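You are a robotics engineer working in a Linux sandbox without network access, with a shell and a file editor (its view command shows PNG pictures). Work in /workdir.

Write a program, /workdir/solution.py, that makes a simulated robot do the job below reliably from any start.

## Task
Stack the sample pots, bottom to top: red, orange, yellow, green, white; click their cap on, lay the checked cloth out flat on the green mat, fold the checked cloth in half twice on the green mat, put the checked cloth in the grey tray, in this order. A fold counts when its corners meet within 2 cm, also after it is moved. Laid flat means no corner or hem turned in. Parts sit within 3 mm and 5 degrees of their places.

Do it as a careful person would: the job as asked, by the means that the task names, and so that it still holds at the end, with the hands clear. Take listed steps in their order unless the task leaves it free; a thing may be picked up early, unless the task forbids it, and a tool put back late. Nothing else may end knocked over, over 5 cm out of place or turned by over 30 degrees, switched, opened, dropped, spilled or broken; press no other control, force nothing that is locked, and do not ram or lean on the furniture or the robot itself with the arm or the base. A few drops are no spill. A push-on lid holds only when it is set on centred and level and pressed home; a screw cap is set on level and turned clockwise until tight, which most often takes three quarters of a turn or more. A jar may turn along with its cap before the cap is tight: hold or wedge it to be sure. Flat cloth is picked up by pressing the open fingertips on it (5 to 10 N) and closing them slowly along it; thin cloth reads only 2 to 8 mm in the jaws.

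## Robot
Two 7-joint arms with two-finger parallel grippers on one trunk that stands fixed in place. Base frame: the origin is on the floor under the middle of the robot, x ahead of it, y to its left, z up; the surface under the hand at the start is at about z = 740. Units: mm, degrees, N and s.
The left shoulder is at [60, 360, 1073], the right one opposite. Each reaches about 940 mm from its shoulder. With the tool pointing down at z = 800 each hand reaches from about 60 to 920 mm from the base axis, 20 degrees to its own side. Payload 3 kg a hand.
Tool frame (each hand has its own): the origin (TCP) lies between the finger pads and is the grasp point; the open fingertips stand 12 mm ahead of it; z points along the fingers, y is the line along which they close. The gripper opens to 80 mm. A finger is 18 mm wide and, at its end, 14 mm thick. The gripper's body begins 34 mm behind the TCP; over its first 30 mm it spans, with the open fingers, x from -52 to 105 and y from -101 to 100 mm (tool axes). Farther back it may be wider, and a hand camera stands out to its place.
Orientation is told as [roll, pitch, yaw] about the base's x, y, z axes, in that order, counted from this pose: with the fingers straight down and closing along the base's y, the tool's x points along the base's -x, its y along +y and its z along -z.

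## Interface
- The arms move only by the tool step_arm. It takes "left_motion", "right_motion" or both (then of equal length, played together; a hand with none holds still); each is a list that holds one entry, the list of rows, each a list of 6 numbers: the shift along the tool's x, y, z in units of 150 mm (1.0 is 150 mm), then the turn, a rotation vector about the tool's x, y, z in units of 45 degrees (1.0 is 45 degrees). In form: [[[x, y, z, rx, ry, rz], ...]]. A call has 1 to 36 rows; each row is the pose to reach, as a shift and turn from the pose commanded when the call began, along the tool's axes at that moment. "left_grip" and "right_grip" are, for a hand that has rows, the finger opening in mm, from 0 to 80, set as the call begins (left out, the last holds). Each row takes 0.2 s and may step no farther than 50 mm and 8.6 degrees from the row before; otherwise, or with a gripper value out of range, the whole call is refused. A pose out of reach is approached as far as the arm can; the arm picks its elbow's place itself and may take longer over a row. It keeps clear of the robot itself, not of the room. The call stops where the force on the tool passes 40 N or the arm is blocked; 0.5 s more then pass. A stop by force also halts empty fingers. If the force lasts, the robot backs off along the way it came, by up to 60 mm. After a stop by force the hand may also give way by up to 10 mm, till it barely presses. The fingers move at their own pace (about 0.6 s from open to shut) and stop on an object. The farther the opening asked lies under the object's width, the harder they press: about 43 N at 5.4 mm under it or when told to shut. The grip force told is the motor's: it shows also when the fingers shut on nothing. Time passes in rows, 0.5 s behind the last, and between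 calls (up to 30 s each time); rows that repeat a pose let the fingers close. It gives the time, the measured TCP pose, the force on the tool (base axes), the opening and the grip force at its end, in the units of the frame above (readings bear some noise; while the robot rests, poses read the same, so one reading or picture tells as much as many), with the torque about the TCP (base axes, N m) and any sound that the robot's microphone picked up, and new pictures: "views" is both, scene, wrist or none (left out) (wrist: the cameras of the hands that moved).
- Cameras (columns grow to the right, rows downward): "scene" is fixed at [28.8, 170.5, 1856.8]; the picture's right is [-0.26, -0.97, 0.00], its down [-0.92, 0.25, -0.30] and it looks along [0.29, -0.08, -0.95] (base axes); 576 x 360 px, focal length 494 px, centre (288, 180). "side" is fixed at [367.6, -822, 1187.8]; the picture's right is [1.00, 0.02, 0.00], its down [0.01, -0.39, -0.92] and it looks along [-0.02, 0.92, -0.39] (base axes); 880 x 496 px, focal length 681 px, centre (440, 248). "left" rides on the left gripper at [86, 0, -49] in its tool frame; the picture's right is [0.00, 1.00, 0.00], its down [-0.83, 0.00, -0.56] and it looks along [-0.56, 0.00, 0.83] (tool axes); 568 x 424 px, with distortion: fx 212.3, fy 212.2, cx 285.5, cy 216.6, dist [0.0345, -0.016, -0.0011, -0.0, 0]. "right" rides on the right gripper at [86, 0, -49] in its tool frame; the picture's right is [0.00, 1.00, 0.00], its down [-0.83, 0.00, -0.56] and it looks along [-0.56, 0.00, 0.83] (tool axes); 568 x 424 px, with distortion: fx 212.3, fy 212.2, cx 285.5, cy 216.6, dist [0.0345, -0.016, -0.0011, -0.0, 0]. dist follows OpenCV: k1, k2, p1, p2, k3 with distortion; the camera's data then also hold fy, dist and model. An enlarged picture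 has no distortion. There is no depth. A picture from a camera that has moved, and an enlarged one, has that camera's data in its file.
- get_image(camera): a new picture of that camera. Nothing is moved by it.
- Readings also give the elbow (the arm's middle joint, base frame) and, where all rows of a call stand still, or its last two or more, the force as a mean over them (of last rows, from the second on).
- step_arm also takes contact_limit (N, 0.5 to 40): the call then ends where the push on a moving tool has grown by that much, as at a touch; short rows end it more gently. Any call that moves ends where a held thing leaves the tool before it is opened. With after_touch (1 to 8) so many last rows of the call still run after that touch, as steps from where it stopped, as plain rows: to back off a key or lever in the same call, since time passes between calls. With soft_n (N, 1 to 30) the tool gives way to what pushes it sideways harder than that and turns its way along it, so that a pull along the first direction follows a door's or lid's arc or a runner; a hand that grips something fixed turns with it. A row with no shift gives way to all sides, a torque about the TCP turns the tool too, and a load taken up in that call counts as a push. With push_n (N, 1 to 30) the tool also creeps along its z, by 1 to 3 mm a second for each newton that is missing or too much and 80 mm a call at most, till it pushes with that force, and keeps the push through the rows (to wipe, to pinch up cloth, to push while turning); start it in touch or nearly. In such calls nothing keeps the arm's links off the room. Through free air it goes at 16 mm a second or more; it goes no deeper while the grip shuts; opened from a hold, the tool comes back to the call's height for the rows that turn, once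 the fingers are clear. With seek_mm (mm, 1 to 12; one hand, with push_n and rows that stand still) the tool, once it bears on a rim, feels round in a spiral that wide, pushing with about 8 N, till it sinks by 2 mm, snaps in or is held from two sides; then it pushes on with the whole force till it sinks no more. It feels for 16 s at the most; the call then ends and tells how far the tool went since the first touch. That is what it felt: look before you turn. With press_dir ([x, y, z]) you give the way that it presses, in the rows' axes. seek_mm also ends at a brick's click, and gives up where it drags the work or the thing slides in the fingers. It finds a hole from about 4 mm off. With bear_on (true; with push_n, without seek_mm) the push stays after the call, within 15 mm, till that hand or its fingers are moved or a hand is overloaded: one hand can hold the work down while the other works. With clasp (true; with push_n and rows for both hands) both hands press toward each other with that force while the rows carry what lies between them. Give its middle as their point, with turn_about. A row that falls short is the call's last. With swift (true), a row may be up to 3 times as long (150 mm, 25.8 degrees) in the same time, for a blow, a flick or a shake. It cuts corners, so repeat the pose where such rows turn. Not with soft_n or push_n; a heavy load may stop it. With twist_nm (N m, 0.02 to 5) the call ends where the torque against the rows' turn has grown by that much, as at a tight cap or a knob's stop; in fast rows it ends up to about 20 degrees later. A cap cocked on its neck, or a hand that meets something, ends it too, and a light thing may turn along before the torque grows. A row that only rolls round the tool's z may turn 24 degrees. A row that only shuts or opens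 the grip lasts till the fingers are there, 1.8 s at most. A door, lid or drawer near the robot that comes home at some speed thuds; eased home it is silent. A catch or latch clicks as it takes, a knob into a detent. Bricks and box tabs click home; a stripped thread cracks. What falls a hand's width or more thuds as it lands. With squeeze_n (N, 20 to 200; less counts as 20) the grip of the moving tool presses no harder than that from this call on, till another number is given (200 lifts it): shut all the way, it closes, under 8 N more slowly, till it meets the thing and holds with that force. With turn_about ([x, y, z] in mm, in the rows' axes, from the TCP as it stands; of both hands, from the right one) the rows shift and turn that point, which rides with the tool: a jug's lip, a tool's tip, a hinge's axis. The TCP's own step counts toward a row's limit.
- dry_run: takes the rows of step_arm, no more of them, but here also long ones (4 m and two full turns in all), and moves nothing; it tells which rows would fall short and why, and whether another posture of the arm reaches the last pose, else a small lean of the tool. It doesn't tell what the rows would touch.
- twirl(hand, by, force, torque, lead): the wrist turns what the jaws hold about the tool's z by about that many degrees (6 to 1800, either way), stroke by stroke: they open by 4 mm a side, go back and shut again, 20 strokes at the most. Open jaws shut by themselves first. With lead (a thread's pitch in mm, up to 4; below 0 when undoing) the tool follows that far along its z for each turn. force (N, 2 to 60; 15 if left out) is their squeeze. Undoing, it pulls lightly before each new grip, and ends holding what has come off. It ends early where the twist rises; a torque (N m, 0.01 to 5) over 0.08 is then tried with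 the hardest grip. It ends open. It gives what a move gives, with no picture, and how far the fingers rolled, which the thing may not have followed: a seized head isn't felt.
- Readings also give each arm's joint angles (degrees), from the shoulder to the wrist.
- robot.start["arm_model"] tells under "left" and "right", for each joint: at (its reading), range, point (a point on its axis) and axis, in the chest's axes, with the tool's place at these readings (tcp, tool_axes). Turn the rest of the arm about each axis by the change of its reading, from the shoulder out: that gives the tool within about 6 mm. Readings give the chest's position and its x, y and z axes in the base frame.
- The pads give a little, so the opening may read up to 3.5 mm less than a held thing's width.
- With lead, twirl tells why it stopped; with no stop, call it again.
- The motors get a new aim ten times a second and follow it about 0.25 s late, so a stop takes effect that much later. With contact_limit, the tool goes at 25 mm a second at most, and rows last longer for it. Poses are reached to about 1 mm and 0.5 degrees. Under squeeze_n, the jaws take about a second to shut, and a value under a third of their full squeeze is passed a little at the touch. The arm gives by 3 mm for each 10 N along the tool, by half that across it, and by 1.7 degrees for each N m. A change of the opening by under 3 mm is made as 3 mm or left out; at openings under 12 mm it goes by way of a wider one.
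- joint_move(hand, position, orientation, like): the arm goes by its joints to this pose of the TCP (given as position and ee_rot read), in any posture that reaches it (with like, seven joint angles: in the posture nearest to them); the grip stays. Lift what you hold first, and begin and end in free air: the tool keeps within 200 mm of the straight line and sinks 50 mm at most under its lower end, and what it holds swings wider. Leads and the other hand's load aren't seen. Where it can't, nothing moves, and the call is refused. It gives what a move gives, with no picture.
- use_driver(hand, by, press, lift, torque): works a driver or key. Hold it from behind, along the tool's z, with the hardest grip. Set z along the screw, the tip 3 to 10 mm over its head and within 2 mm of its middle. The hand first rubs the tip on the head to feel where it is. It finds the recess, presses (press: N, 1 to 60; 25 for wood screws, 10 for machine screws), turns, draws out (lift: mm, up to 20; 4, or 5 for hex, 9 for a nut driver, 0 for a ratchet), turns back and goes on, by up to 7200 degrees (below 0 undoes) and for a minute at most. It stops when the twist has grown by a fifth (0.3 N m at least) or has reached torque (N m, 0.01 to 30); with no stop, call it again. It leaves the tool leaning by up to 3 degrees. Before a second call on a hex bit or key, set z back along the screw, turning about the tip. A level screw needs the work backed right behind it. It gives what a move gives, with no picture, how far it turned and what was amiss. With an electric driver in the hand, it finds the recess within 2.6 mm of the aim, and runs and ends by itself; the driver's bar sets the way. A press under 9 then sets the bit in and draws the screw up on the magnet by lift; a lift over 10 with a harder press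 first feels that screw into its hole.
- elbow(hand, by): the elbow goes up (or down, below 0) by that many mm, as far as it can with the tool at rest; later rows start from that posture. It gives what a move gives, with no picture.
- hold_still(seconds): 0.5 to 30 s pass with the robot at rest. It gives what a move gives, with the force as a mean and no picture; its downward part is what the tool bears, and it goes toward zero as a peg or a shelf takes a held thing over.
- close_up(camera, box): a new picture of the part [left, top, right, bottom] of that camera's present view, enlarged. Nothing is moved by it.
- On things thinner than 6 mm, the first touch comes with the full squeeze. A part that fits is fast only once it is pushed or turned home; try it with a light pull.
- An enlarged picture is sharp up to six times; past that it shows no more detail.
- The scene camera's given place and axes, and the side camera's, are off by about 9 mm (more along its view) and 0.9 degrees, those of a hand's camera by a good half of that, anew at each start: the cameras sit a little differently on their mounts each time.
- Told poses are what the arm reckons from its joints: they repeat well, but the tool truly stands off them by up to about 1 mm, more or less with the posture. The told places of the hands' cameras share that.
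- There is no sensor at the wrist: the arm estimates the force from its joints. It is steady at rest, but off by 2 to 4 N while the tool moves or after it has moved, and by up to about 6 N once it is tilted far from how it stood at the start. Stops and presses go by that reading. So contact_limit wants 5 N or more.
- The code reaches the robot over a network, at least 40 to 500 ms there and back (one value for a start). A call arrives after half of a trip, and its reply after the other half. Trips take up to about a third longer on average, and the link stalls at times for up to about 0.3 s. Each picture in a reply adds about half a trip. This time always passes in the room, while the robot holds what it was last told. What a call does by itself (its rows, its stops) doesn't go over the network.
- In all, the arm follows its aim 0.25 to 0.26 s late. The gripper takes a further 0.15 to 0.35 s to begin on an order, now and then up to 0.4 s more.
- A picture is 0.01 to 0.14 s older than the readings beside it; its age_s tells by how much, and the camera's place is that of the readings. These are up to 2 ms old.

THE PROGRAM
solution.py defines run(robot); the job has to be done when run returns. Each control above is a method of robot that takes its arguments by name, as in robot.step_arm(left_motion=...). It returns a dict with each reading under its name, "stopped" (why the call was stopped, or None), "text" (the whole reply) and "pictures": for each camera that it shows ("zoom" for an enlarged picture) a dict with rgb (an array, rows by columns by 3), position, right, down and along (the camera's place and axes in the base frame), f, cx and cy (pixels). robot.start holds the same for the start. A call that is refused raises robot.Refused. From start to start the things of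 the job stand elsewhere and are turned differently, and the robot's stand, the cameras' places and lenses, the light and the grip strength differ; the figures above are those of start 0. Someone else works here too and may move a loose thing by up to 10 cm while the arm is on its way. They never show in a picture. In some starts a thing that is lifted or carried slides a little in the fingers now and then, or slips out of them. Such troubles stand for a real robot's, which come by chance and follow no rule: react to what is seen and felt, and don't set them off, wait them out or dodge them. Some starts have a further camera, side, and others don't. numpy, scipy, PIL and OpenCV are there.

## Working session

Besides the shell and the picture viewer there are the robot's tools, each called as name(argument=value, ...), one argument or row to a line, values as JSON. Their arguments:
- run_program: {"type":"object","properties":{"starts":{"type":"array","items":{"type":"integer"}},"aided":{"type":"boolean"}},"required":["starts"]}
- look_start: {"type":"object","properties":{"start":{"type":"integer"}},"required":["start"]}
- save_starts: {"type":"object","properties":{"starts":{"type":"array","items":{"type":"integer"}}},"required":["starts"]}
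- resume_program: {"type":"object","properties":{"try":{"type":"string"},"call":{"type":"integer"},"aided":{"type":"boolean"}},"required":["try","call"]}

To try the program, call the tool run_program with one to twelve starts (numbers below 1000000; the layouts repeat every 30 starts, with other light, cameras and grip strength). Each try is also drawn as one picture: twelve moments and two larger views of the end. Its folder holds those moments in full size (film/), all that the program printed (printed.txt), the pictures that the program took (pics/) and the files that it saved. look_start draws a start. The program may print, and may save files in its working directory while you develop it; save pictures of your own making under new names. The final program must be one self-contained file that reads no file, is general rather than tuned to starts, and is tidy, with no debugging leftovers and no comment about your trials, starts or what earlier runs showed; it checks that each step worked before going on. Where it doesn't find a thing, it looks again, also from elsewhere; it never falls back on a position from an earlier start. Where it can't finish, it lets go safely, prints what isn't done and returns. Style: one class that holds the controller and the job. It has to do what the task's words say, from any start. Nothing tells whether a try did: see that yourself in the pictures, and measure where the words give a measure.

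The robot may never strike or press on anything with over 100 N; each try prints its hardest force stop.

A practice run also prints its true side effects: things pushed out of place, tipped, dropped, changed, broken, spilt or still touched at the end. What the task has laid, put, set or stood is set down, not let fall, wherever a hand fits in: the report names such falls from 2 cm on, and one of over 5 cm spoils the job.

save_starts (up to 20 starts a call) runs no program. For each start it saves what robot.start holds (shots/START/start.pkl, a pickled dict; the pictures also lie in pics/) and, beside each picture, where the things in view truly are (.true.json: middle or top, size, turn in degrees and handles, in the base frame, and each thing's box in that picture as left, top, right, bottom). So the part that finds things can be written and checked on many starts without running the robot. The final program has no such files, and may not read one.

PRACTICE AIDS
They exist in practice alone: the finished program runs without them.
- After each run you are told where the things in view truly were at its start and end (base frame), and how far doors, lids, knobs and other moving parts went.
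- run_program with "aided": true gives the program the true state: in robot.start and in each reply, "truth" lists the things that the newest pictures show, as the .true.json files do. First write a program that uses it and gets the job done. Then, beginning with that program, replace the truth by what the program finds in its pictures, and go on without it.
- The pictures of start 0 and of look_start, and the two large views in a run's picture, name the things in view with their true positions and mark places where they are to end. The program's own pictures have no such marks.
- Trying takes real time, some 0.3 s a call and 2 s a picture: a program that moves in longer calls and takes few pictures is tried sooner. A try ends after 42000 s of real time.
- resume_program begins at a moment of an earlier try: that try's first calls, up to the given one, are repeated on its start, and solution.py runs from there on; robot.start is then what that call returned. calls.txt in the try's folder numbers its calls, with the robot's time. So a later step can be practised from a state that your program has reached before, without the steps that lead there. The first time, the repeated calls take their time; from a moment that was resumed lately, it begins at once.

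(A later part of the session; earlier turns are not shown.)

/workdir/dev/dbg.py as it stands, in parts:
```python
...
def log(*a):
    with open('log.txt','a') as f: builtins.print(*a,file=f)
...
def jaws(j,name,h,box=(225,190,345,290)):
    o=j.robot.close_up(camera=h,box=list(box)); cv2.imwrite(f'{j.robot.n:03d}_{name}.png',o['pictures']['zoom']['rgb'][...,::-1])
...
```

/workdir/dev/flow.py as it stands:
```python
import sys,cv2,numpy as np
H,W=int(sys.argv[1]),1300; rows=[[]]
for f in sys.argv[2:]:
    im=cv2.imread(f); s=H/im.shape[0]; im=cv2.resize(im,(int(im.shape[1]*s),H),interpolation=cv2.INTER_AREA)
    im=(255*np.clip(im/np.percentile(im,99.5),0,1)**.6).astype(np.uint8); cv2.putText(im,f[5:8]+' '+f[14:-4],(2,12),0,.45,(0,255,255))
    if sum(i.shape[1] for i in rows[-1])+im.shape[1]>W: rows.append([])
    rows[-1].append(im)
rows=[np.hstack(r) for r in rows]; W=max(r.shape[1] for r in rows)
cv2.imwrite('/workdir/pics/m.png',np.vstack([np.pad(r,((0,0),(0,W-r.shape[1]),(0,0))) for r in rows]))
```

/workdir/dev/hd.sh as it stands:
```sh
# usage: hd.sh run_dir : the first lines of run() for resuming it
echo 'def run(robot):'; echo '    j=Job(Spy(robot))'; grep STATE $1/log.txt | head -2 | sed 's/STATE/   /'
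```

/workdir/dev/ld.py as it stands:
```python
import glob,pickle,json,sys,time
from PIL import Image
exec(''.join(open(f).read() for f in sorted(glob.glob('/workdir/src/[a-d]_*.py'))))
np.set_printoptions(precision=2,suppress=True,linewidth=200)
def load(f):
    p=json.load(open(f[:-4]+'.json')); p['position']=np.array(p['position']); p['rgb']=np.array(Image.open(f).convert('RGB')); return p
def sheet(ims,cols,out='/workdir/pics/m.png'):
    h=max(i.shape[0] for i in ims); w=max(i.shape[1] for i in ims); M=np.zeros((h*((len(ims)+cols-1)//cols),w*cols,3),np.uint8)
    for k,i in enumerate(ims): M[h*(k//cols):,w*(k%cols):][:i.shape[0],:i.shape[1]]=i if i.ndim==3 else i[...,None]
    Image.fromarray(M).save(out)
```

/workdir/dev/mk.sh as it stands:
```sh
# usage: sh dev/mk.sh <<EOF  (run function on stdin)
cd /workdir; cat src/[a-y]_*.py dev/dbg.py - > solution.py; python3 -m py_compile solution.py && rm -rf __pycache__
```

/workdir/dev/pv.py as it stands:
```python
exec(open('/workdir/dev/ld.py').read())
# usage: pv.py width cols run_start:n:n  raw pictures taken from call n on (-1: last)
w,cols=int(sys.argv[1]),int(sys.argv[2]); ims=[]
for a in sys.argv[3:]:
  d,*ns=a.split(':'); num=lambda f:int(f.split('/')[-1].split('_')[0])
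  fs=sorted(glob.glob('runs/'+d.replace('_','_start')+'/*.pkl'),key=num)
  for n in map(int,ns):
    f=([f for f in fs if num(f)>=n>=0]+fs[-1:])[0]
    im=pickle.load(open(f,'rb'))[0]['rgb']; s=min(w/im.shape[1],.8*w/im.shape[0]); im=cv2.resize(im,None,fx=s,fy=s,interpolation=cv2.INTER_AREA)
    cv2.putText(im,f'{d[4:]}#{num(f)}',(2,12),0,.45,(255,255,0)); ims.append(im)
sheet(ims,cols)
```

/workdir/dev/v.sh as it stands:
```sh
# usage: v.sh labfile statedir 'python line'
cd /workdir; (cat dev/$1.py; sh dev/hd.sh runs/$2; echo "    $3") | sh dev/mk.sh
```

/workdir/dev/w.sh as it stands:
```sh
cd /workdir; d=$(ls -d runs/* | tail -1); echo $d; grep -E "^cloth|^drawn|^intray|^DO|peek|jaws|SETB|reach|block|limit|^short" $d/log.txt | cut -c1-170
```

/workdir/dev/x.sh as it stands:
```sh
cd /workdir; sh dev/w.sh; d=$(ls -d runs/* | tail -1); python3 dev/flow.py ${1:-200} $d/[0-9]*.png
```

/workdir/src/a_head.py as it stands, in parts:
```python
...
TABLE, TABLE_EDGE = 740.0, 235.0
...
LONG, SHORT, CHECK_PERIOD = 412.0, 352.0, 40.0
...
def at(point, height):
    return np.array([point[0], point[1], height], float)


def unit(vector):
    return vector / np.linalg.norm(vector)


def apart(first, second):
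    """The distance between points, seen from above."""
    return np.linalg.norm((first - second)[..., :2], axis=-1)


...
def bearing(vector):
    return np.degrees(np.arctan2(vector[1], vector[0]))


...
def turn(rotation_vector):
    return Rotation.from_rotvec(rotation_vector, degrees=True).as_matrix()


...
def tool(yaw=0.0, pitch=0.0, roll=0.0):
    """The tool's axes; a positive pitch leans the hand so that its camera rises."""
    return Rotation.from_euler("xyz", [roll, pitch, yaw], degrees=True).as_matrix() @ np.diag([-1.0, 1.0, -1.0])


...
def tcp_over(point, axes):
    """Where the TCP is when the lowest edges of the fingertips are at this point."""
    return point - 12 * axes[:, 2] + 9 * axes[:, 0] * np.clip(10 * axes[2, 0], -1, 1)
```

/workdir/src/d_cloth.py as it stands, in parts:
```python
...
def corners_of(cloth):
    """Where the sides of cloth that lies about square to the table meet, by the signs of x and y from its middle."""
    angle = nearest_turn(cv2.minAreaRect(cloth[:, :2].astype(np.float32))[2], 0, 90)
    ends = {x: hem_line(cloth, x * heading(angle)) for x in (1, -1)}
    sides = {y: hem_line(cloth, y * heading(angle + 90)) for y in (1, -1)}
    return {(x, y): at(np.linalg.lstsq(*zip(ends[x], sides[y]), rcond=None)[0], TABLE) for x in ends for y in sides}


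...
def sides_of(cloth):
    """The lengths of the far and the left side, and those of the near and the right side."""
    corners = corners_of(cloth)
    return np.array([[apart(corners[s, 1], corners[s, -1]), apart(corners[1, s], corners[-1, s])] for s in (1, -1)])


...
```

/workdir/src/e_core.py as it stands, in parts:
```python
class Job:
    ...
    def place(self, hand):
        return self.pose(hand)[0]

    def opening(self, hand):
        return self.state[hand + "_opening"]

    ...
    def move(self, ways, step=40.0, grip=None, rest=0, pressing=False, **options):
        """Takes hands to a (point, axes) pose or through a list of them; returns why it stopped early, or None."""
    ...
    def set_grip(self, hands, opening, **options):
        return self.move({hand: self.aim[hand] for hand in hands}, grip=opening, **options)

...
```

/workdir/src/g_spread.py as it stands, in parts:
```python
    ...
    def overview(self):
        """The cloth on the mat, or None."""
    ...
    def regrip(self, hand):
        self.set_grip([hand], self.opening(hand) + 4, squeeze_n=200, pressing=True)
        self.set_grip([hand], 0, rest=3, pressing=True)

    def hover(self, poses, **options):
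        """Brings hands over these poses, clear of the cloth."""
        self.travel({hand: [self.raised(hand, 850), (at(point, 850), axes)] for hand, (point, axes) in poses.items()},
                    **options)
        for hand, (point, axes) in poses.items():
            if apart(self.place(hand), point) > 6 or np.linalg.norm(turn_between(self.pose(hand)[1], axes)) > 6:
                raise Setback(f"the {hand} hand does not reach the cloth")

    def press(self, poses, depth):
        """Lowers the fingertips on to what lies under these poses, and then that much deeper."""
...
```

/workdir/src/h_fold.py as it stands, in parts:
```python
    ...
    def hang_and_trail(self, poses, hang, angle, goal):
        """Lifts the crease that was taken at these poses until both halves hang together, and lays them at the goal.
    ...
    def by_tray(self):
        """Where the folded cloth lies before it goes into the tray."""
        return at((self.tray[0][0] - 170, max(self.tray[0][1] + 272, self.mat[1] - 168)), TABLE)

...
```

View /workdir/pics/m.png

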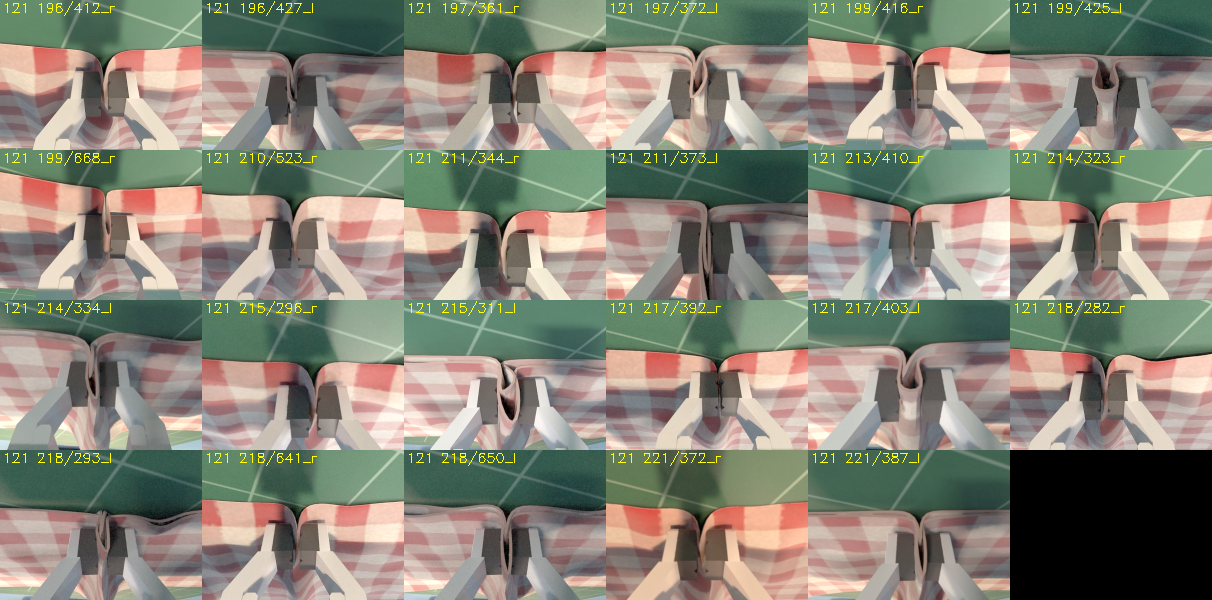

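```bash
cd /workdir; grep -h "^def " dev/lab_[e-h].py | cut -c1-150 | tr '\n' ';'; for d in runs/08[2-9]_* runs/09* runs/10* runs/11[0-2]*; do ls $d/*.py >/dev/null 2>&1 && echo -n "${d:5:3}: " && tail -1 $d/*.py | cut -c1-110; done; ls runs/100_*| head -30 | tr '\n' ' '; sed -n '/def take_crease/,/def hang_and/p' src_096/h_fold.py | head -40
```

```text
def efold(self, cloth, first, goal, turned, W=40, inset=16, bias=0, extra=25, low=10, look=True, lean=-8, back=30):;def fold2(self, cloth, R=101, Lr=95, W=55, pull=60, h=10, bias=-6, up=25, G=45):;def fold2b(self, cloth, R=101, Lr=99, W=70, bias=-4, lean=-7):;def corners(j): return np.array(j.robot.truth['checked cloth']['own_corners'],float);def rep(j,name,ang,box=(150,90,420,350)):;def soft(j,poses,W,stop,lift):;def f2(j,W=70,stop=25,lift=8,bias=0,lean=30,drag=0):;def iron(j):;def spin_test(j):;def slip(j):;def crease_poses(j,bias,li=7.5,ri=5.5,lp=-15,rp=-7):;def trace(j,W=70):;def fric(j,trials):;def almost(j,stop,relax=0,W=60,lean=(-12,-12),li=17):;def relax(j,hand):;def varb(j,up=45,pull=70,G=50,h=6,W=70):;def varc(j,up=30,steps=((14,40),(28,30),(42,22),(56,16)),h=5,W=60):;def rock(j,trials):;def corners(j): return np.array(j.robot.truth['checked cloth']['own_corners'],float);def rep(j,name,hand='left',box=(100,60,470,380)):;def trail(j,poses,hang,angle,goal,leans):;def st1(j,bite=24,creep=0.5):;082:     peeking(); j.folds=1; j.fold_second(j.overview()); j.overview()
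083:     peeking(); j.folds=1; j.fold_second(j.overview()); j.overview()
084:     creep(j)
085:     f2(j)
086:     iron(j)
087:     f2(j)
088:     spin_test(j)
089:     global LAY_BITE,LAY_LIFT; LAY_BITE,LAY_LIFT=44,4; j.lay_by_hem(far_tips(j.overview())); j.fold_first(j.ove
090:     slip(j)
091:     trace(j)
092:     j.folds=1; j.fold_second(j.overview()); j.overview()
093:     fric(j,[(i,d,-15) for i in (12,18,28) for d in (7,3)]+[(7.5,7,-15),(18,1.5,-15),(12,5,-7),(4,5,-15)])
094:     j.folds=1; j.fold_second(j.overview()); j.overview()
095:     spy_on("take_crease",vary(LIFT_AT=(19,))); j.fold_first(j.overview()); j.fold_second(j.overview()); j.over
096:     Job(Spy(robot)).run()
096:     Job(Spy(robot)).run()
096:     Job(Spy(robot)).run()
096:     Job(Spy(robot)).run()
096:     Job(Spy(robot)).run()
096:     Job(Spy(robot)).run()
096:     Job(Spy(robot)).run()
096:     Job(Spy(robot)).run()
096:     Job(Spy(robot)).run()
096:     Job(Spy(robot)).run()
096:     Job(Spy(robot)).run()
096:     Job(Spy(robot)).run()
097:     almost(j,8)
098:     almost(j,0,8)
099:     varb(j)
100:     almost(j,0,8,lean=(0,-24))
101:     varc(j)
102:     rock(j,[(-1.2,1),(0,1),(1.2,1),(0,-7),(0,-14),(0,8),(0,15),(-1.2,-7),(1.2,-7)])
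103:     st1(j)
104:     varc(j)
105:     varc(j)
106:     varc(j)
107:     varc(j)
108:     varc(j)
109:     vard(j)
110:     vard(j)
111:     globals()["LIMIT"]=420; j.smoothings=2; j.fold_cloth()
112:     globals()["LIMIT"]=420; j.smoothings=2; j.fold_cloth()
009_press.png 017_stop.png 019_lift.png 021_relax.png 023_shut.png 025_up.png 026_up.png calls.txt film film.png log.txt pics printed.txt solution.py     def take_crease(self, poses, width):
        """Pinches up the cloth under these poses, with both fingers on it."""
        for width in np.minimum(width + np.array([0, 8, 16]), 78):
            self.hover(poses, grip=width, squeeze_n=200)
            self.gather({hand: (*pose, 0 * X) for hand, pose in poses.items()}, width, lift_at=LIFT_AT)
            poses = {hand: pose for hand, pose in poses.items() if not self.holds_cloth(hand)}
            if not poses:
                return
        raise Setback("the cloth could not be pinched up")

    def hang_and_trail(self, poses, hang, angle, goal):
```

```bash
cd /workdir; sed -n '/^def fric/,/^def almost/p;/^def varb/,/^def varc/p' dev/lab_g.py | cut -c1-220; grep -h "^peek" runs/093_*/log.txt | cut -c1-130 | head -20; sed -n '/def fold2(/,/def fold2b/p' dev/lab_f.py dev/lab_e.py| cut -c1-200 | head -20
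```

```text
def fric(j,trials):
    base,angle=crease_poses(j,-2,0); out=heading(angle+90)
    for inset,depth,pitch in trials:
        p,a=base['left']; low=p+12*a[:,2]-9*a[:,0]*np.clip(10*a[2,0],-1,1); a=tool(angle-90,pitch)
        poses={'left':(tcp_over(low-inset*out,a),a),'right':base['right']}
        j.travel({h:(p+25*Z,a) for h,(p,a) in poses.items()},grip=70) if j.place('left')[2]<800 else j.hover(poses,grip=70,squeeze_n=200)
        pressed=j.press(poses,depth); jaws(j,'p','left',(165,200,405,380)); c0=corners(j)[j.o]
        for o in (63,56,48,40): j.move(pressed,grip=o,pressing=True)
        jaws(j,f'i{inset}d{depth}','left',(165,200,405,380)); c1=corners(j)[j.o]; F=j.state['left_force'][2]
        for o in (50,60,70): j.move(pressed,grip=o,pressing=True)
        log('peek',inset,depth,pitch,'F',F,'z',round(j.place('left')[2]-poses['left'][0][2],1),'L',((c0-j.place('left'))@heading(angle)).round(),'drawn',((c1-c0)@heading(angle)).round(),'y',((c0-low)@out).round())
        j.travel({h:(p+25*Z,a) for h,(p,a) in poses.items()})
def almost(j,stop,relax=0,W=60,lean=(-12,-12),li=17):
def varb(j,up=45,pull=70,G=50,h=6,W=70):
    poses,angle=crease_poses(j,1,16,11,-12,-7); B=(165,200,405,380); out=heading(angle+90)
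    def pose(hand,pulled,height): return poses[hand][0]-pulled*out+height*Z,poses[hand][1]
    j.hover({'right':poses['right']},grip=W,squeeze_n=200)
    j.gather({'right':(*poses['right'],0*X)},W); jaws(j,'r','right',B)
    j.move({'right':pose('right',0,7)}); relax(j,'right'); jaws(j,'r','right',B)
    j.travel({'left':[pose('left',-60,150),pose('left',0,60),pose('left',0,h+4)]},grip=G,squeeze_n=200); rep(j,'astride',angle,B)
    j.travel({'right':[pose('right',0,up),pose('right',pull,up)],'left':[pose('left',0,h+4),pose('left',pull,h)]},step=8); rep(j,'pulled',angle,B); rep(j,'pulled',angle,(0,130,568,400))
    for o in (35,22,12): j.set_grip(['left'],o)
    j.set_grip(['left'],0,squeeze_n=20,rest=3); rep(j,'shut',angle,B)
    j.hang_and_trail({'left':pose('left',pull,0),'right':pose('right',pull,10)},SHORT/2-38,angle,at((490,max(j.by_tray[1],150)),TABLE))
    j.overview(); q=corners(j)[j.o]; log('peek end',(q-q.mean(0)).T.round())

def varc(j,up=30,steps=((14,40),(28,30),(42,22),(56,16)),h=5,W=60):
peek 12 7 -15 F 5.4 z 3.1 L [ 175.  176. -176. -171.] drawn [-14. -14.  16.  15.] y [-9. -7. -6. -9.]
peek 12 3 -15 F 5.9 z 3.5 L [ 176.  175. -174. -170.] drawn [-16. -15.  16.  16.] y [-10.  -7.  -6. -10.]
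peek 18 7 -15 F 5.0 z 3.0 L [ 175.  176. -170. -165.] drawn [-15. -16.  13.  13.] y [-12.  -8.  -5.  -9.]
peek 18 3 -15 F 5.2 z 3.1 L [ 176.  176. -174. -169.] drawn [-16. -16.  15.  16.] y [-10.  -7.  -9. -12.]
peek 28 7 -15 F 10.2 z 3.1 L [ 174.  176. -173. -168.] drawn [-13. -14.  14.  15.] y [ -9.  -5. -11. -14.]
peek 28 3 -15 F 7.7 z 2.6 L [ 170.  171. -175. -169.] drawn [-14. -14.  16.  16.] y [-10.  -7. -13. -16.]
peek 7.5 7 -15 F 23.6 z 3.1 L [ 171.  171. -175. -169.] drawn [-14. -14.  16.  16.] y [-13.  -9. -16. -19.]
peek 18 1.5 -15 F 1.9 z 2.9 L [ 171.  172. -174. -168.] drawn [-15. -16.  15.  15.] y [-17. -13. -16. -18.]
peek 12 5 -7 F 7.9 z 3.0 L [ 169.  170. -175. -169.] drawn [-14. -15.  14.  14.] y [-16. -12. -15. -18.]
peek 4 5 -15 F 6.3 z 3.4 L [ 171.  171. -174. -167.] drawn [-12. -13.  16.  16.] y [-15. -11. -17. -19.]
def fold2(self, cloth, R=101, Lr=95, W=55, pull=60, h=10, bias=-6, up=25, G=45):
    middle, angle = lie_of(cloth)
    axes = {hand: tool(angle - 90 * SIDE[hand], -7) for hand in HANDS}
    def pose(hand, pulled=pull, height=0):
        return tcp_over(middle + turn(angle * Z) @ [bias, (Lr if hand=='left' else -R) - pulled, height], axes[hand]), axes[hand]
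    self.take_crease({"right": pose("right", 0)}, W)
    self.travel({"left": [pose("left", -60, 150), pose("left", 0, 60), pose("left", 0, h)]}, grip=G)
    self.travel({"right": [pose("right", 0, up), pose("right", height=up)], "left": [pose("left", 0, h), pose("left", height=h)]}, step=8); peek(self,'pinched')
    jaws(self,'l','left',(185,215,385,345))
    self.set_grip(["left"], 0, squeeze_n=20, rest=4); jaws(self,'l','left',(185,215,385,345))
    self.hang_and_trail({hand: pose(hand) for hand in HANDS}, SHORT / 2 - 32, angle, at((515, max(self.mat[1] - 150, 180)), TABLE), 10)
    self.overview()
def fold2b(self, cloth, R=101, Lr=99, W=70, bias=-4, lean=-7):
```

```bash
cd /workdir; python3 dev/pv.py 230 5 121_196:392:438 121_211:324:384 121_213:390 121_218:621:661 121_221:352:398 121_199:436
```

```text
(no output)
```

View /workdir/pics/m.png

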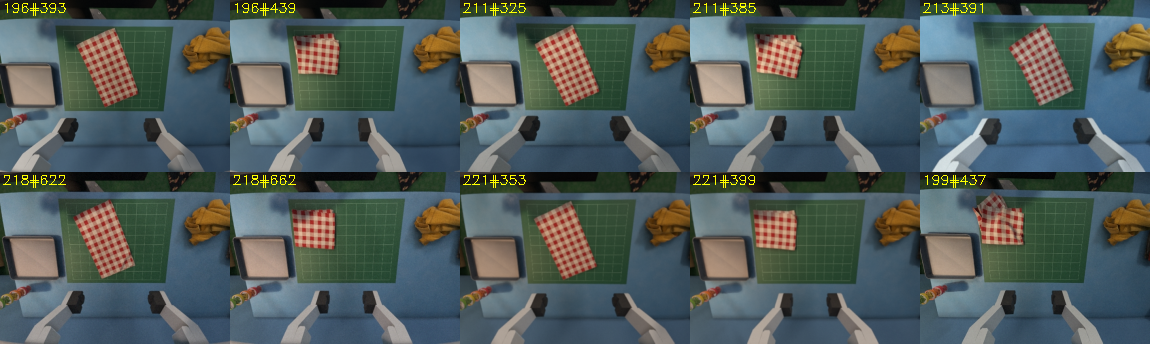

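```bash
cd /workdir; python3 dev/f3.py runs/096_* 2>&1 | cut -c1-200 | head -24; sed -n '/def gather/,/def straddle/p' src_096/g_spread.py | tail -16; for r in 091 097 098 100; do echo $r; grep -h "^peek" runs/${r}_*/log.txt | cut -c1-120 | head -12; done; python3 dev/flow.py 130 runs/091_*/[0-9]*.png runs/098_*/[0-9]*.png
```

```text
096 161 LIFT_AT 15 L [174 184 170 177] y [15 19 22  9] [25 25 28 28] 4.6 4.1 [28 27 28 29] hang [156 170 134 132] end [ 0 14 -8 -8] [-5 -8  9  4] m 27
096 163 LIFT_AT 15 L [178 172 180 172] y [14 19  6 21] [26 26 28 28] 4.7 3.9 [31 29 25 26] hang [158 156 161 144] end [ 0 -5 10 -5] [  3   7 -16   7] m 27
096 164 LIFT_AT 23 L [177 178 172 170] y [17 21 19 12] [23 19 25 24] 3.6 4.1 [30 16 28 29] hang [159 188 146 140] end [ -5  24  -7 -11] [  6 -20  10   4] m 42
096 166 LIFT_AT 15 L [169 187 165 178] y [17  2 17 16] [27 24 28 28] 4.0 3.7 [25 23 27 30] hang [156 176 160 141] end [ -6  14   0 -10] [  6 -10  -6  12] m 32
096 167 LIFT_AT 23 L [175 183 170 173] y [17 20 21 18] [19 19 24 24] 3.6 4.4 [26 21 20 27] hang [156 175 166 146] end [-8  9  8 -9] [ 2 -3 -6  7] m 21
096 167 LIFT_AT 23 L [180 178 172 161] y [13 16 20 12] [21 20 26 25] 3.9 4.1 [33 31 28 28] hang [160 162 160 142] 
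096 181 LIFT_AT 19 L [172 181 167 173] y [11 17 19 22] [27 26 24 25] 4.5 3.9 [28 22 27 27] hang [153 175 149 146] end [-2 15 -6 -6] [ -2 -10   4   8] m 27

        The poses are (point, axes, inward); for each mm that the jaws close, the hands creep that far inward.
        If the fingertips lift off at some opening before they shut, they leave no kink in the cloth.
        """
        pressed, relief = self.press({hand: pose[:2] for hand, pose in poses.items()}, 3), 0
        steps = [(opening, 0) for opening in np.linspace(width, lift_at or 13, int(width / 5) - 1)[1:]]
        for opening, height in steps + ([(lift_at, 6.5), (0, 6.5)] if lift_at else [(0, 0)]):
            ways = {hand: (point + (width - max(opening, 6)) * creep * poses[hand][2] + (relief + height) * Z, axes)
                    for hand, (point, axes) in pressed.items()}
            if "limit" in (self.move(ways, grip=opening, pressing=True) or ""):
                relief += 3
        for _ in range(3):
            if any(self.state[hand + "_gripper_force"] < 14 for hand in ways):
                self.set_grip(ways, 0, squeeze_n=20, pressing=True)

    def straddle(self, edges, hold, bite, roll):
091
peek press x [ 178  178 -172 -167] y [1 5 8 6] z [ -4 -16 -13  -6] xy 349 70.4 70.4
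peek [0.0, 0.6, 9.1] [-0.21, 0.24, -0.07] [0.0, -0.1, 10.4]
peek o55 x [ 171  172 -163 -158] y [2 4 9 5] z [ -5 -16 -13  -6] xy 335 53.4 54.9
peek o40 x [ 164  164 -156 -151] y [1 5 9 5] z [ -4 -16 -13  -6] xy 319 39.8 40.1
peek o25 x [ 157  157 -148 -144] y [2 5 9 5] z [ -4 -16 -13  -6] xy 304 25.2 23.3
peek o15 x [ 152  152 -144 -139] y [2 6 9 5] z [ -5 -16 -13  -6] xy 295 15.0 13.8
peek l3 x [ 152  152 -144 -139] y [3 6 9 5] z [ -5 -16 -13  -6] xy 295 15.0 13.4
peek l6 x [ 152  153 -144 -139] y [4 6 9 5] z [ -8 -19 -16  -9] xy 296 15.0 13.4
peek shut x [ 145  145 -144 -140] y [5 7 9 6] z [ -8 -19 -16  -9] xy 289 4.2 4.4
peek up x [ 129  130 -131 -126] y [3 5 7 3] z [-48 -59 -56 -49] xy 260 4.2 4.4
peek up x [ 18  -2  -6 -23] y [-1  1  8  5] z [-161 -165 -164 -152] xy 41 4.2 4.4
097
peek press x [ 174  175 -178 -173] y [13 16 18 15] z [ -4 -15 -11  -5] xy 352 60.4 60.2
peek stop x [ 145  145 -164 -157] y [16 19 10  7] z [ -4 -15 -12  -4] xy 309 7.1 12.2
peek lift x [ 146  146 -168 -161] y [16 19  9  6] z [ -9 -20 -17  -9] xy 313 7.3 12.1
peek shut x [ 145  146 -168 -160] y [17 19  9  8] z [ -9 -20 -17  -9] xy 313 4.2 12.4
peek up x [  3 -14 -16 -34] y [19 16  8 12] z [-154 -159 -191 -169] xy 37 4.2 12.4
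peek up x [23 11 18 -3] y [19 17  6 14] z [-153 -160 -190 -172] xy 26 4.2 12.4
098
peek press x [ 173  174 -178 -173] y [13 16 17 14] z [ -5 -16 -12  -6] xy 352 60.2 60.2
peek stop x [ 146  147 -165 -157] y [16 18 14 12] z [ -5 -16 -13  -5] xy 311 4.2 11.1
peek lift x [ 146  146 -166 -158] y [16 18 14 12] z [ -9 -20 -17  -9] xy 312 4.2 11.1
peek relax x [ 146  146 -167 -159] y [15 18 14 12] z [ -9 -20 -17  -9] xy 313 8.5 12.1
peek shut x [ 144  146 -166 -159] y [16 19 13 11] z [ -9 -20 -17  -9] xy 311 3.7 12.1
peek up x [  2 -15 -19 -28] y [16 11  6 11] z [-157 -164 -195 -174] xy 30 3.7 12.1
peek up x [27 11 15 -4] y [15 12  4 12] z [-155 -165 -195 -176] xy 31 3.7 12.1
100
peek press x [ 174  175 -177 -172] y [ 6  9 11  8] z [ -3 -14 -11  -4] xy 351 60.4 60.4
peek stop x [ 146  146 -150 -144] y [10 12 14 10] z [ -3 -14 -11  -4] xy 296 3.7 11.2
peek lift x [ 145  146 -152 -142] y [ 9 12 16 13] z [ -8 -19 -18  -9] xy 297 3.7 11.2
peek relax x [ 145  146 -157 -145] y [ 9 12 14 13] z [ -8 -19 -18  -8] xy 302 7.5 12.1
peek shut x [ 145  146 -157 -142] y [ 9 12 14 14] z [ -8 -19 -19  -9] xy 302 4.1 12.1
peek up x [ 11 -10 -14 -33] y [ 9  7  3 16] z [-157 -159 -191 -152] xy 44 4.1 12.1
peek up x [ 23   7   7 -19] y [ 9  9  3 17] z [-157 -160 -192 -154] xy 42 4.1 12.1
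```

View /workdir/pics/m.png

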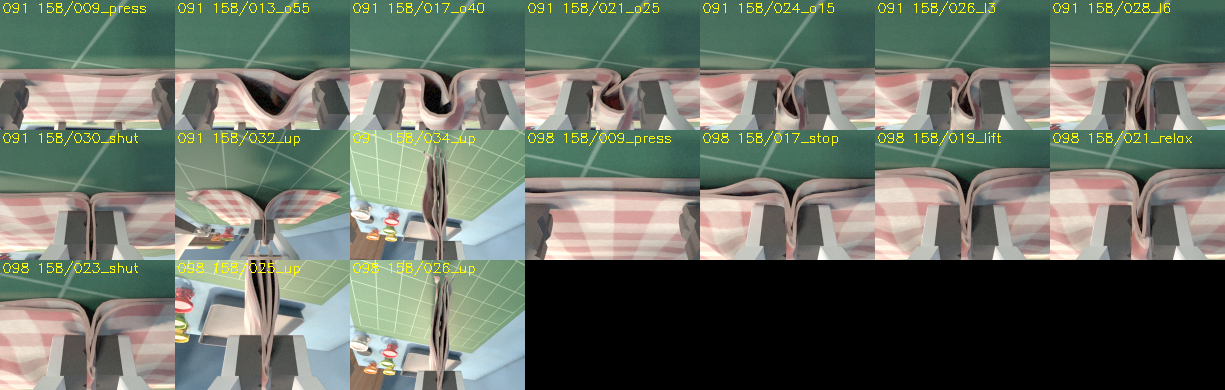

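```bash
cd /workdir; cat > dev/lab_k.py <<'E'
peek=lambda *a:0
B=(165,200,405,380)
def corners(j): return np.array(j.robot.truth['checked cloth']['own_corners'],float)
def rep(j,name,ang,box=B,h='left'):
    jaws(j,name,h,box)
    q=((corners(j)[j.o]-j.place('left'))@turn(ang*Z)).round().astype(int)
    log('peek',name,'x',q[:,0],'y',q[:,1],'z',q[:,2],j.opening('left'),j.opening('right'))
def fin(j):
    cloth=j.overview(); cv2.imwrite(f'{j.robot.n:03d}_end.png',j.view['rgb'][...,::-1])
    q=corners(j)[j.o]; log('peek end',(q-q.mean(0)).T.round().astype(int).tolist(),'m',int(apart(q[:,None],q).max()),sides_of(cloth).T.ravel().astype(int)); return cloth
def hyb(j,WL=76,seed=20,h=4.5,li=16,look=True):
    j.folds=1; cloth=j.overview(); a=corners(j)
    j.o=sorted(np.argsort(-a[:,0])[:2],key=lambda k:-a[k,2])+sorted(np.argsort(a[:,0])[:2],key=lambda k:a[k,2])
    cs = corners_of(cloth)
    free, joined = ((cs[1, y] + cs[-1, y]) / 2 for y in (1, -1))
    across, angle = unit(free - joined), bearing(free - joined) - 90
    grips = {"left": (free - li * across, tool(angle - 90, -12)), "right": (joined + 11 * across, tool(angle + 90, -7))}
    poses = {hand: (tcp_over(*grip), grip[1]) for hand, grip in grips.items()}
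    j.hover(poses,left_grip=WL,right_grip=52,squeeze_n=200); P=j.press(poses,3); rep(j,'press',angle)
    for d in np.linspace(0,seed,5)[1:]: j.move(P,left_grip=WL-d,right_grip=52-d,pressing=True)
    rep(j,'seed',angle); jaws(j,'r','right',B)
    P['left']=poses['left'][0]+(h+2)*Z,poses['left'][1]; j.move(P,pressing=True)
    for l,r in zip(np.linspace(WL-seed,30,5)[1:],np.linspace(52-seed,13,5)[1:]): j.move(P,left_grip=l,right_grip=r,pressing=True)
    rep(j,'o30',angle)
    j.move(P,left_grip=18,right_grip=0,pressing=True); j.move({k:(p+6.5*Z,a) for k,(p,a) in poses.items()}); j.regrip('right'); jaws(j,'r','right',B)
    j.set_grip(['left'],0,rest=3); rep(j,'shut',angle)
    j.hang_and_trail(poses,SHORT/2-20,angle,at((490,max(j.by_tray[1],150)),TABLE)); return fin(j)
E
sh dev/v.sh lab_k 081_start158 'hyb(j)'; sed -i 's/"^cloth|^drawn/"^drawn/' dev/w.sh
```

```text
(no output)
```

resume_program(
  try="081_start158",
  call=160,
  aided=true,
)

```text
start 158: the program ran to its end; ended at 381 s after 39 calls; force stops 0; side effects: none; picture: runs/122_start158/film.png
truly, at the start (base frame, mm): red sample pot middle [397.0, 17.0, 760.0], turned -23.0 degrees; orange sample pot middle [322.0, -185.0, 760.0], turned -80.0 degrees; yellow sample pot middle [404.0, -174.0, 760.0], turned 61.0 degrees; green sample pot middle [391.0, -77.0, 760.0], turned -114.0 degrees; white sample pot middle [302.0, 39.0, 760.0], turned -103.0 degrees; black pot cap middle [299.0, -55.0, 748.0], turned -153.0 degrees; checked cloth middle [486.0, 278.0, 764.0], its own corners [[459.0, 250.0, 741.0], [525.0, 181.0, 741.0], [432.0, 258.0, 772.0], [423.0, 429.0, 741.0]], 17% lying open; green mat top [498.0, 345.0, 740.0], turned -90.0 degrees; grey tray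 top [573.0, -95.0, 744.0], turned -90.0 degrees; grey tray middle [573.0, -95.0, 755.0], turned -90.0 degrees
truly, at the end (base frame, mm): red sample pot middle [398.0, 15.0, 760.0], turned -24.0 degrees; orange sample pot middle [322.0, -185.0, 760.0], turned -80.0 degrees; yellow sample pot middle [404.0, -174.0, 760.0], turned 61.0 degrees; green sample pot middle [391.0, -77.0, 760.0], turned -114.0 degrees; white sample pot middle [302.0, 33.0, 760.0], turned -100.0 degrees; black pot cap middle [299.0, -55.0, 748.0], turned -153.0 degrees; checked cloth middle [396.0, 148.0, 747.0], its own corners [[259.0, 165.0, 749.0], [262.0, 118.0, 749.0], [345.0, 285.0, 741.0], [329.0, 266.0, 750.0]], 32% lying open; green mat top [498.0, 345.0, 740.0], turned -90.0 degrees; grey tray top [573.0, -95.0, 744.0], turned -90.0 degrees; grey tray middle [573.0, -95.0, 755.0], turned -90.0 degrees
```

```bash
cd /workdir; sh dev/x.sh 170
```

```text
runs/122_start158
peek press x [ 175  176 -176 -171] y [12 15 16 14] z [ -4 -16 -12  -6] 76.3 52.2
peek seed x [ 164  164 -165 -160] y [11 15 17 14] z [ -4 -16 -13  -6] 55.4 31.6
peek o30 x [ 158  159 -171 -166] y [11 14  3  0] z [ -8 -19 -16  -9] 29.8 11.6
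peek shut x [ 146  147 -171 -163] y [18 21  3  2] z [ -8 -19 -16  -8] 10.7 3.4
jaws 10.7 3.4
peek end [[46, -37, -40, 30], [76, -90, -44, 58], [-6, 2, 2, 3]] m 186 [214 306 259 252]
```

View /workdir/pics/m.png

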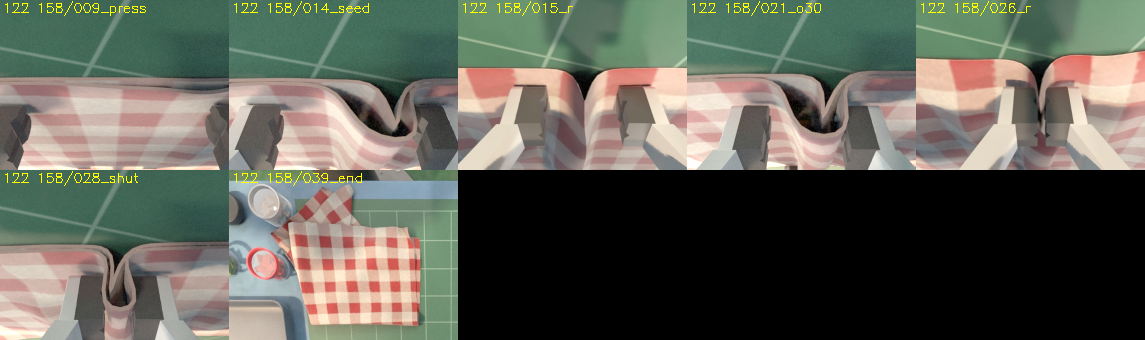

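```bash
cd /workdir; cat >> dev/lab_k.py <<'E'
def hy2(j,WL=46,WR=52,stop=14,li=16,lp=-12):
    j.folds=1; cloth=j.overview(); a=corners(j)
    j.o=sorted(np.argsort(-a[:,0])[:2],key=lambda k:-a[k,2])+sorted(np.argsort(a[:,0])[:2],key=lambda k:a[k,2])
    cs = corners_of(cloth)
    free, joined = ((cs[1, y] + cs[-1, y]) / 2 for y in (1, -1))
    across, angle = unit(free - joined), bearing(free - joined) - 90
    grips = {"left": (free - li * across, tool(angle - 90, lp)), "right": (joined + 11 * across, tool(angle + 90, -7))}
    poses = {hand: (tcp_over(*grip), grip[1]) for hand, grip in grips.items()}
    j.hover(poses,left_grip=WL,right_grip=WR,squeeze_n=200); P=j.press(poses,3); rep(j,'press',angle)
    for k,(l,r) in enumerate(zip(np.linspace(WL,stop,9)[1:],np.linspace(WR,13,9)[1:])):
        j.move(P,left_grip=l,right_grip=r,pressing=True)
        if k in (3,7): rep(j,f'o{l:.0f}',angle)
    P['left']=poses['left'][0]+6*Z,poses['left'][1]; j.move(P,pressing=True)
    j.move(P,grip=0,pressing=True,rest=2); j.move({k:(p+6.5*Z,a) for k,(p,a) in poses.items()}); j.regrip('right'); jaws(j,'r','right',B)
    rep(j,'shut',angle)
    j.hang_and_trail(poses,SHORT/2-20,angle,at((490,max(j.by_tray[1],150)+30),TABLE)); return fin(j)
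E
sh dev/v.sh lab_k 081_start158 'hy2(j)'
```

```text
(no output)
```

resume_program(
  try="081_start158",
  call=160,
  aided=true,
)

```text
start 158: the program ran to its end; ended at 380 s after 37 calls; force stops 0; side effects: none; picture: runs/123_start158/film.png
truly, at the start (base frame, mm): red sample pot middle [397.0, 17.0, 760.0], turned -23.0 degrees; orange sample pot middle [322.0, -185.0, 760.0], turned -80.0 degrees; yellow sample pot middle [404.0, -174.0, 760.0], turned 61.0 degrees; green sample pot middle [391.0, -77.0, 760.0], turned -114.0 degrees; white sample pot middle [302.0, 39.0, 760.0], turned -103.0 degrees; black pot cap middle [299.0, -55.0, 748.0], turned -153.0 degrees; checked cloth middle [486.0, 278.0, 764.0], its own corners [[459.0, 250.0, 741.0], [525.0, 181.0, 741.0], [432.0, 258.0, 772.0], [423.0, 429.0, 741.0]], 17% lying open; green mat top [498.0, 345.0, 740.0], turned -90.0 degrees; grey tray top [573.0, -95.0, 744.0], turned -90.0 degrees; grey tray middle [573.0, -95.0, 755.0], turned -90.0 degrees
truly, at the end (base frame, mm): red sample pot middle [398.0, 15.0, 760.0], turned -24.0 degrees; orange sample pot middle [322.0, -185.0, 760.0], turned -80.0 degrees; yellow sample pot middle [404.0, -174.0, 760.0], turned 61.0 degrees; green sample pot middle [391.0, -77.0, 760.0], turned -114.0 degrees; white sample pot middle [302.0, 33.0, 760.0], turned -100.0 degrees; black pot cap middle [299.0, -55.0, 748.0], turned -153.0 degrees; checked cloth middle [397.0, 181.0, 747.0], its own corners [[261.0, 196.0, 742.0], [272.0, 211.0, 748.0], [328.0, 287.0, 741.0], [332.0, 301.0, 750.0]], 30% lying open; green mat top [498.0, 345.0, 740.0], turned -90.0 degrees; grey tray top [573.0, -95.0, 744.0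], turned -90.0 degrees; grey tray middle [573.0, -95.0, 755.0], turned -90.0 degrees
```

```bash
cd /workdir; sh dev/x.sh 150
```

```text
runs/123_start158
peek press x [ 175  176 -177 -171] y [12 15 17 14] z [ -5 -16 -12  -6] 46.2 52.2
peek o30 x [ 164  166 -168 -163] y [13 15 16 12] z [ -4 -16 -12  -6] 28.4 32.5
peek o14 x [ 157  168 -171 -156] y [9 3 7 9] z [ -6 -16 -12  -6] 13.9 11.6
peek shut x [ 159  170 -173 -158] y [ 0 -5  2  4] z [-10 -20 -16 -10] 2.4 3.2
jaws 2.4 3.2
peek end [[30, -26, -37, 34], [38, -38, -53, 52], [-4, 3, -3, 5]] m 126 [204 294 301 178]
```

View /workdir/pics/m.png

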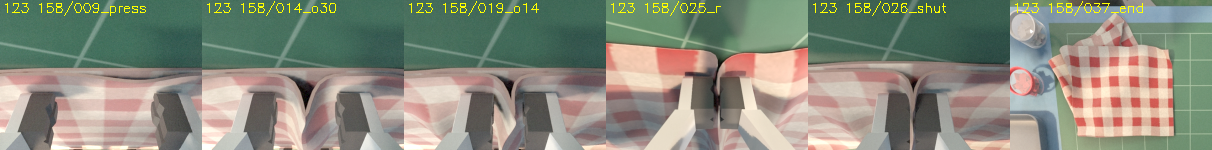

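```bash
cd /workdir; for r in 099 101 104 105 106 107 108 109 110; do echo $r $(grep -h "^def var[bcd]" runs/${r}_*/solution.py | tail -1 | cut -c5-90); grep -hE "^peek (pulled|shut|end)" runs/${r}_*/log.txt | tail -3 | sed 's/ y \[.*xy [0-9]*//; s/peek//' | tr '\n' ' '| tr -s ' '; echo; done; python3 dev/flow.py 125 $(for r in 099 101 104 106 108 110; do ls runs/${r}_*/*pulled.png | head -1; ls runs/${r}_*/*shut.png; done)
```

```text
099 varb(j,up=45,pull=70,G=50,h=6,W=70):
 pulled x [ 124 124 -135 -130] 50.3 4.8 shut x [ 114 114 -126 -111] 4.6 4.8 end [[ 8. 2. -14. 4.] 
101 varc(j,up=30,steps=((14,40),(28,30),(42,22),(56,16)),h=5,W=60):
 pulled x [ 170 171 -174 -169] 20.2 21.8 pulled x [ 169 170 -171 -166] 16.3 15.8 shut x [ 164 166 -166 -161] 3.6 15.8 
104 varc(j,up=30,steps=((14,40),(28,30),(42,22),(56,16)),h=5,W=60,G=50,bias=1):

105 varc(j,up=30,steps=((14,40),(28,30),(42,22),(56,16)),h=5,W=60,G=50,bias=1):
 pulled x [ 148 159 -155 -152] 14.5 10.9 shut x [ 139 149 -141 -138] 4.3 10.9 end [[1, -5, -5, 9], [-2, -5, -2, 10], [-5, -1, 0, 6]] m 20 
106 varc(j,up=30,steps=((14,40),(28,30),(42,22),(50,14)),h=5,W=60,G=50,bias=1,ri=11):
 pulled x [ 162 162 -164 -159] 14.3 12.8 shut x [ 161 162 -163 -158] 7.3 12.8 end [[0, -4, -5, 8], [-5, -8, 5, 8], [-6, 0, -3, 10]] m 20 
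107 varc(j,up=30,steps=((14,40),(28,30),(42,22),(50,14)),h=5,W=60,G=50,bias=1,ri=11,rb=-7)
 pulled x [ 149 155 -149 -165] 12.8 4.5 shut x [ 138 155 -148 -163] 5.2 4.5 end [[10, -10, 4, -4], [20, 12, -24, -8], [-4, -5, -2, 11]] m 43 
108 varc(j,up=30,steps=((14,40),(28,30),(42,22),(50,14)),h=5,W=60,G=50,bias=1,ri=11,rb=-7)
 pulled x [ 147 148 -159 -148] 13.9 4.1 shut x [ 146 146 -159 -145] 4.9 4.1 end [[10, 12, -24, 4], [13, 9, -16, -6], [-6, 4, -6, 9]] m 44 
109 vard(j,up=25,h=5,W=52,bias=0,ri=11,enough=20,rel=True):
 pulled x [ 173 174 -165 -160] 30.4 3.6 shut x [ 170 171 -169 -163] 0.0 3.6 
110 vard(j,up=25,h=5,W=52,bias=0,ri=11,enough=20,rel=True):
 pulled x [ 159 167 -168 -166] 31.0 4.0 shut x [ 155 164 -164 -162] 5.9 4.0 end [[5, -3, -5, 4], [4, 0, -6, 2], [-6, 0, 0, 6]] m 14 ls: cannot access 'runs/104_*/*pulled.png': No such file or directory
ls: cannot access 'runs/104_*/*shut.png': No such file or directory
```

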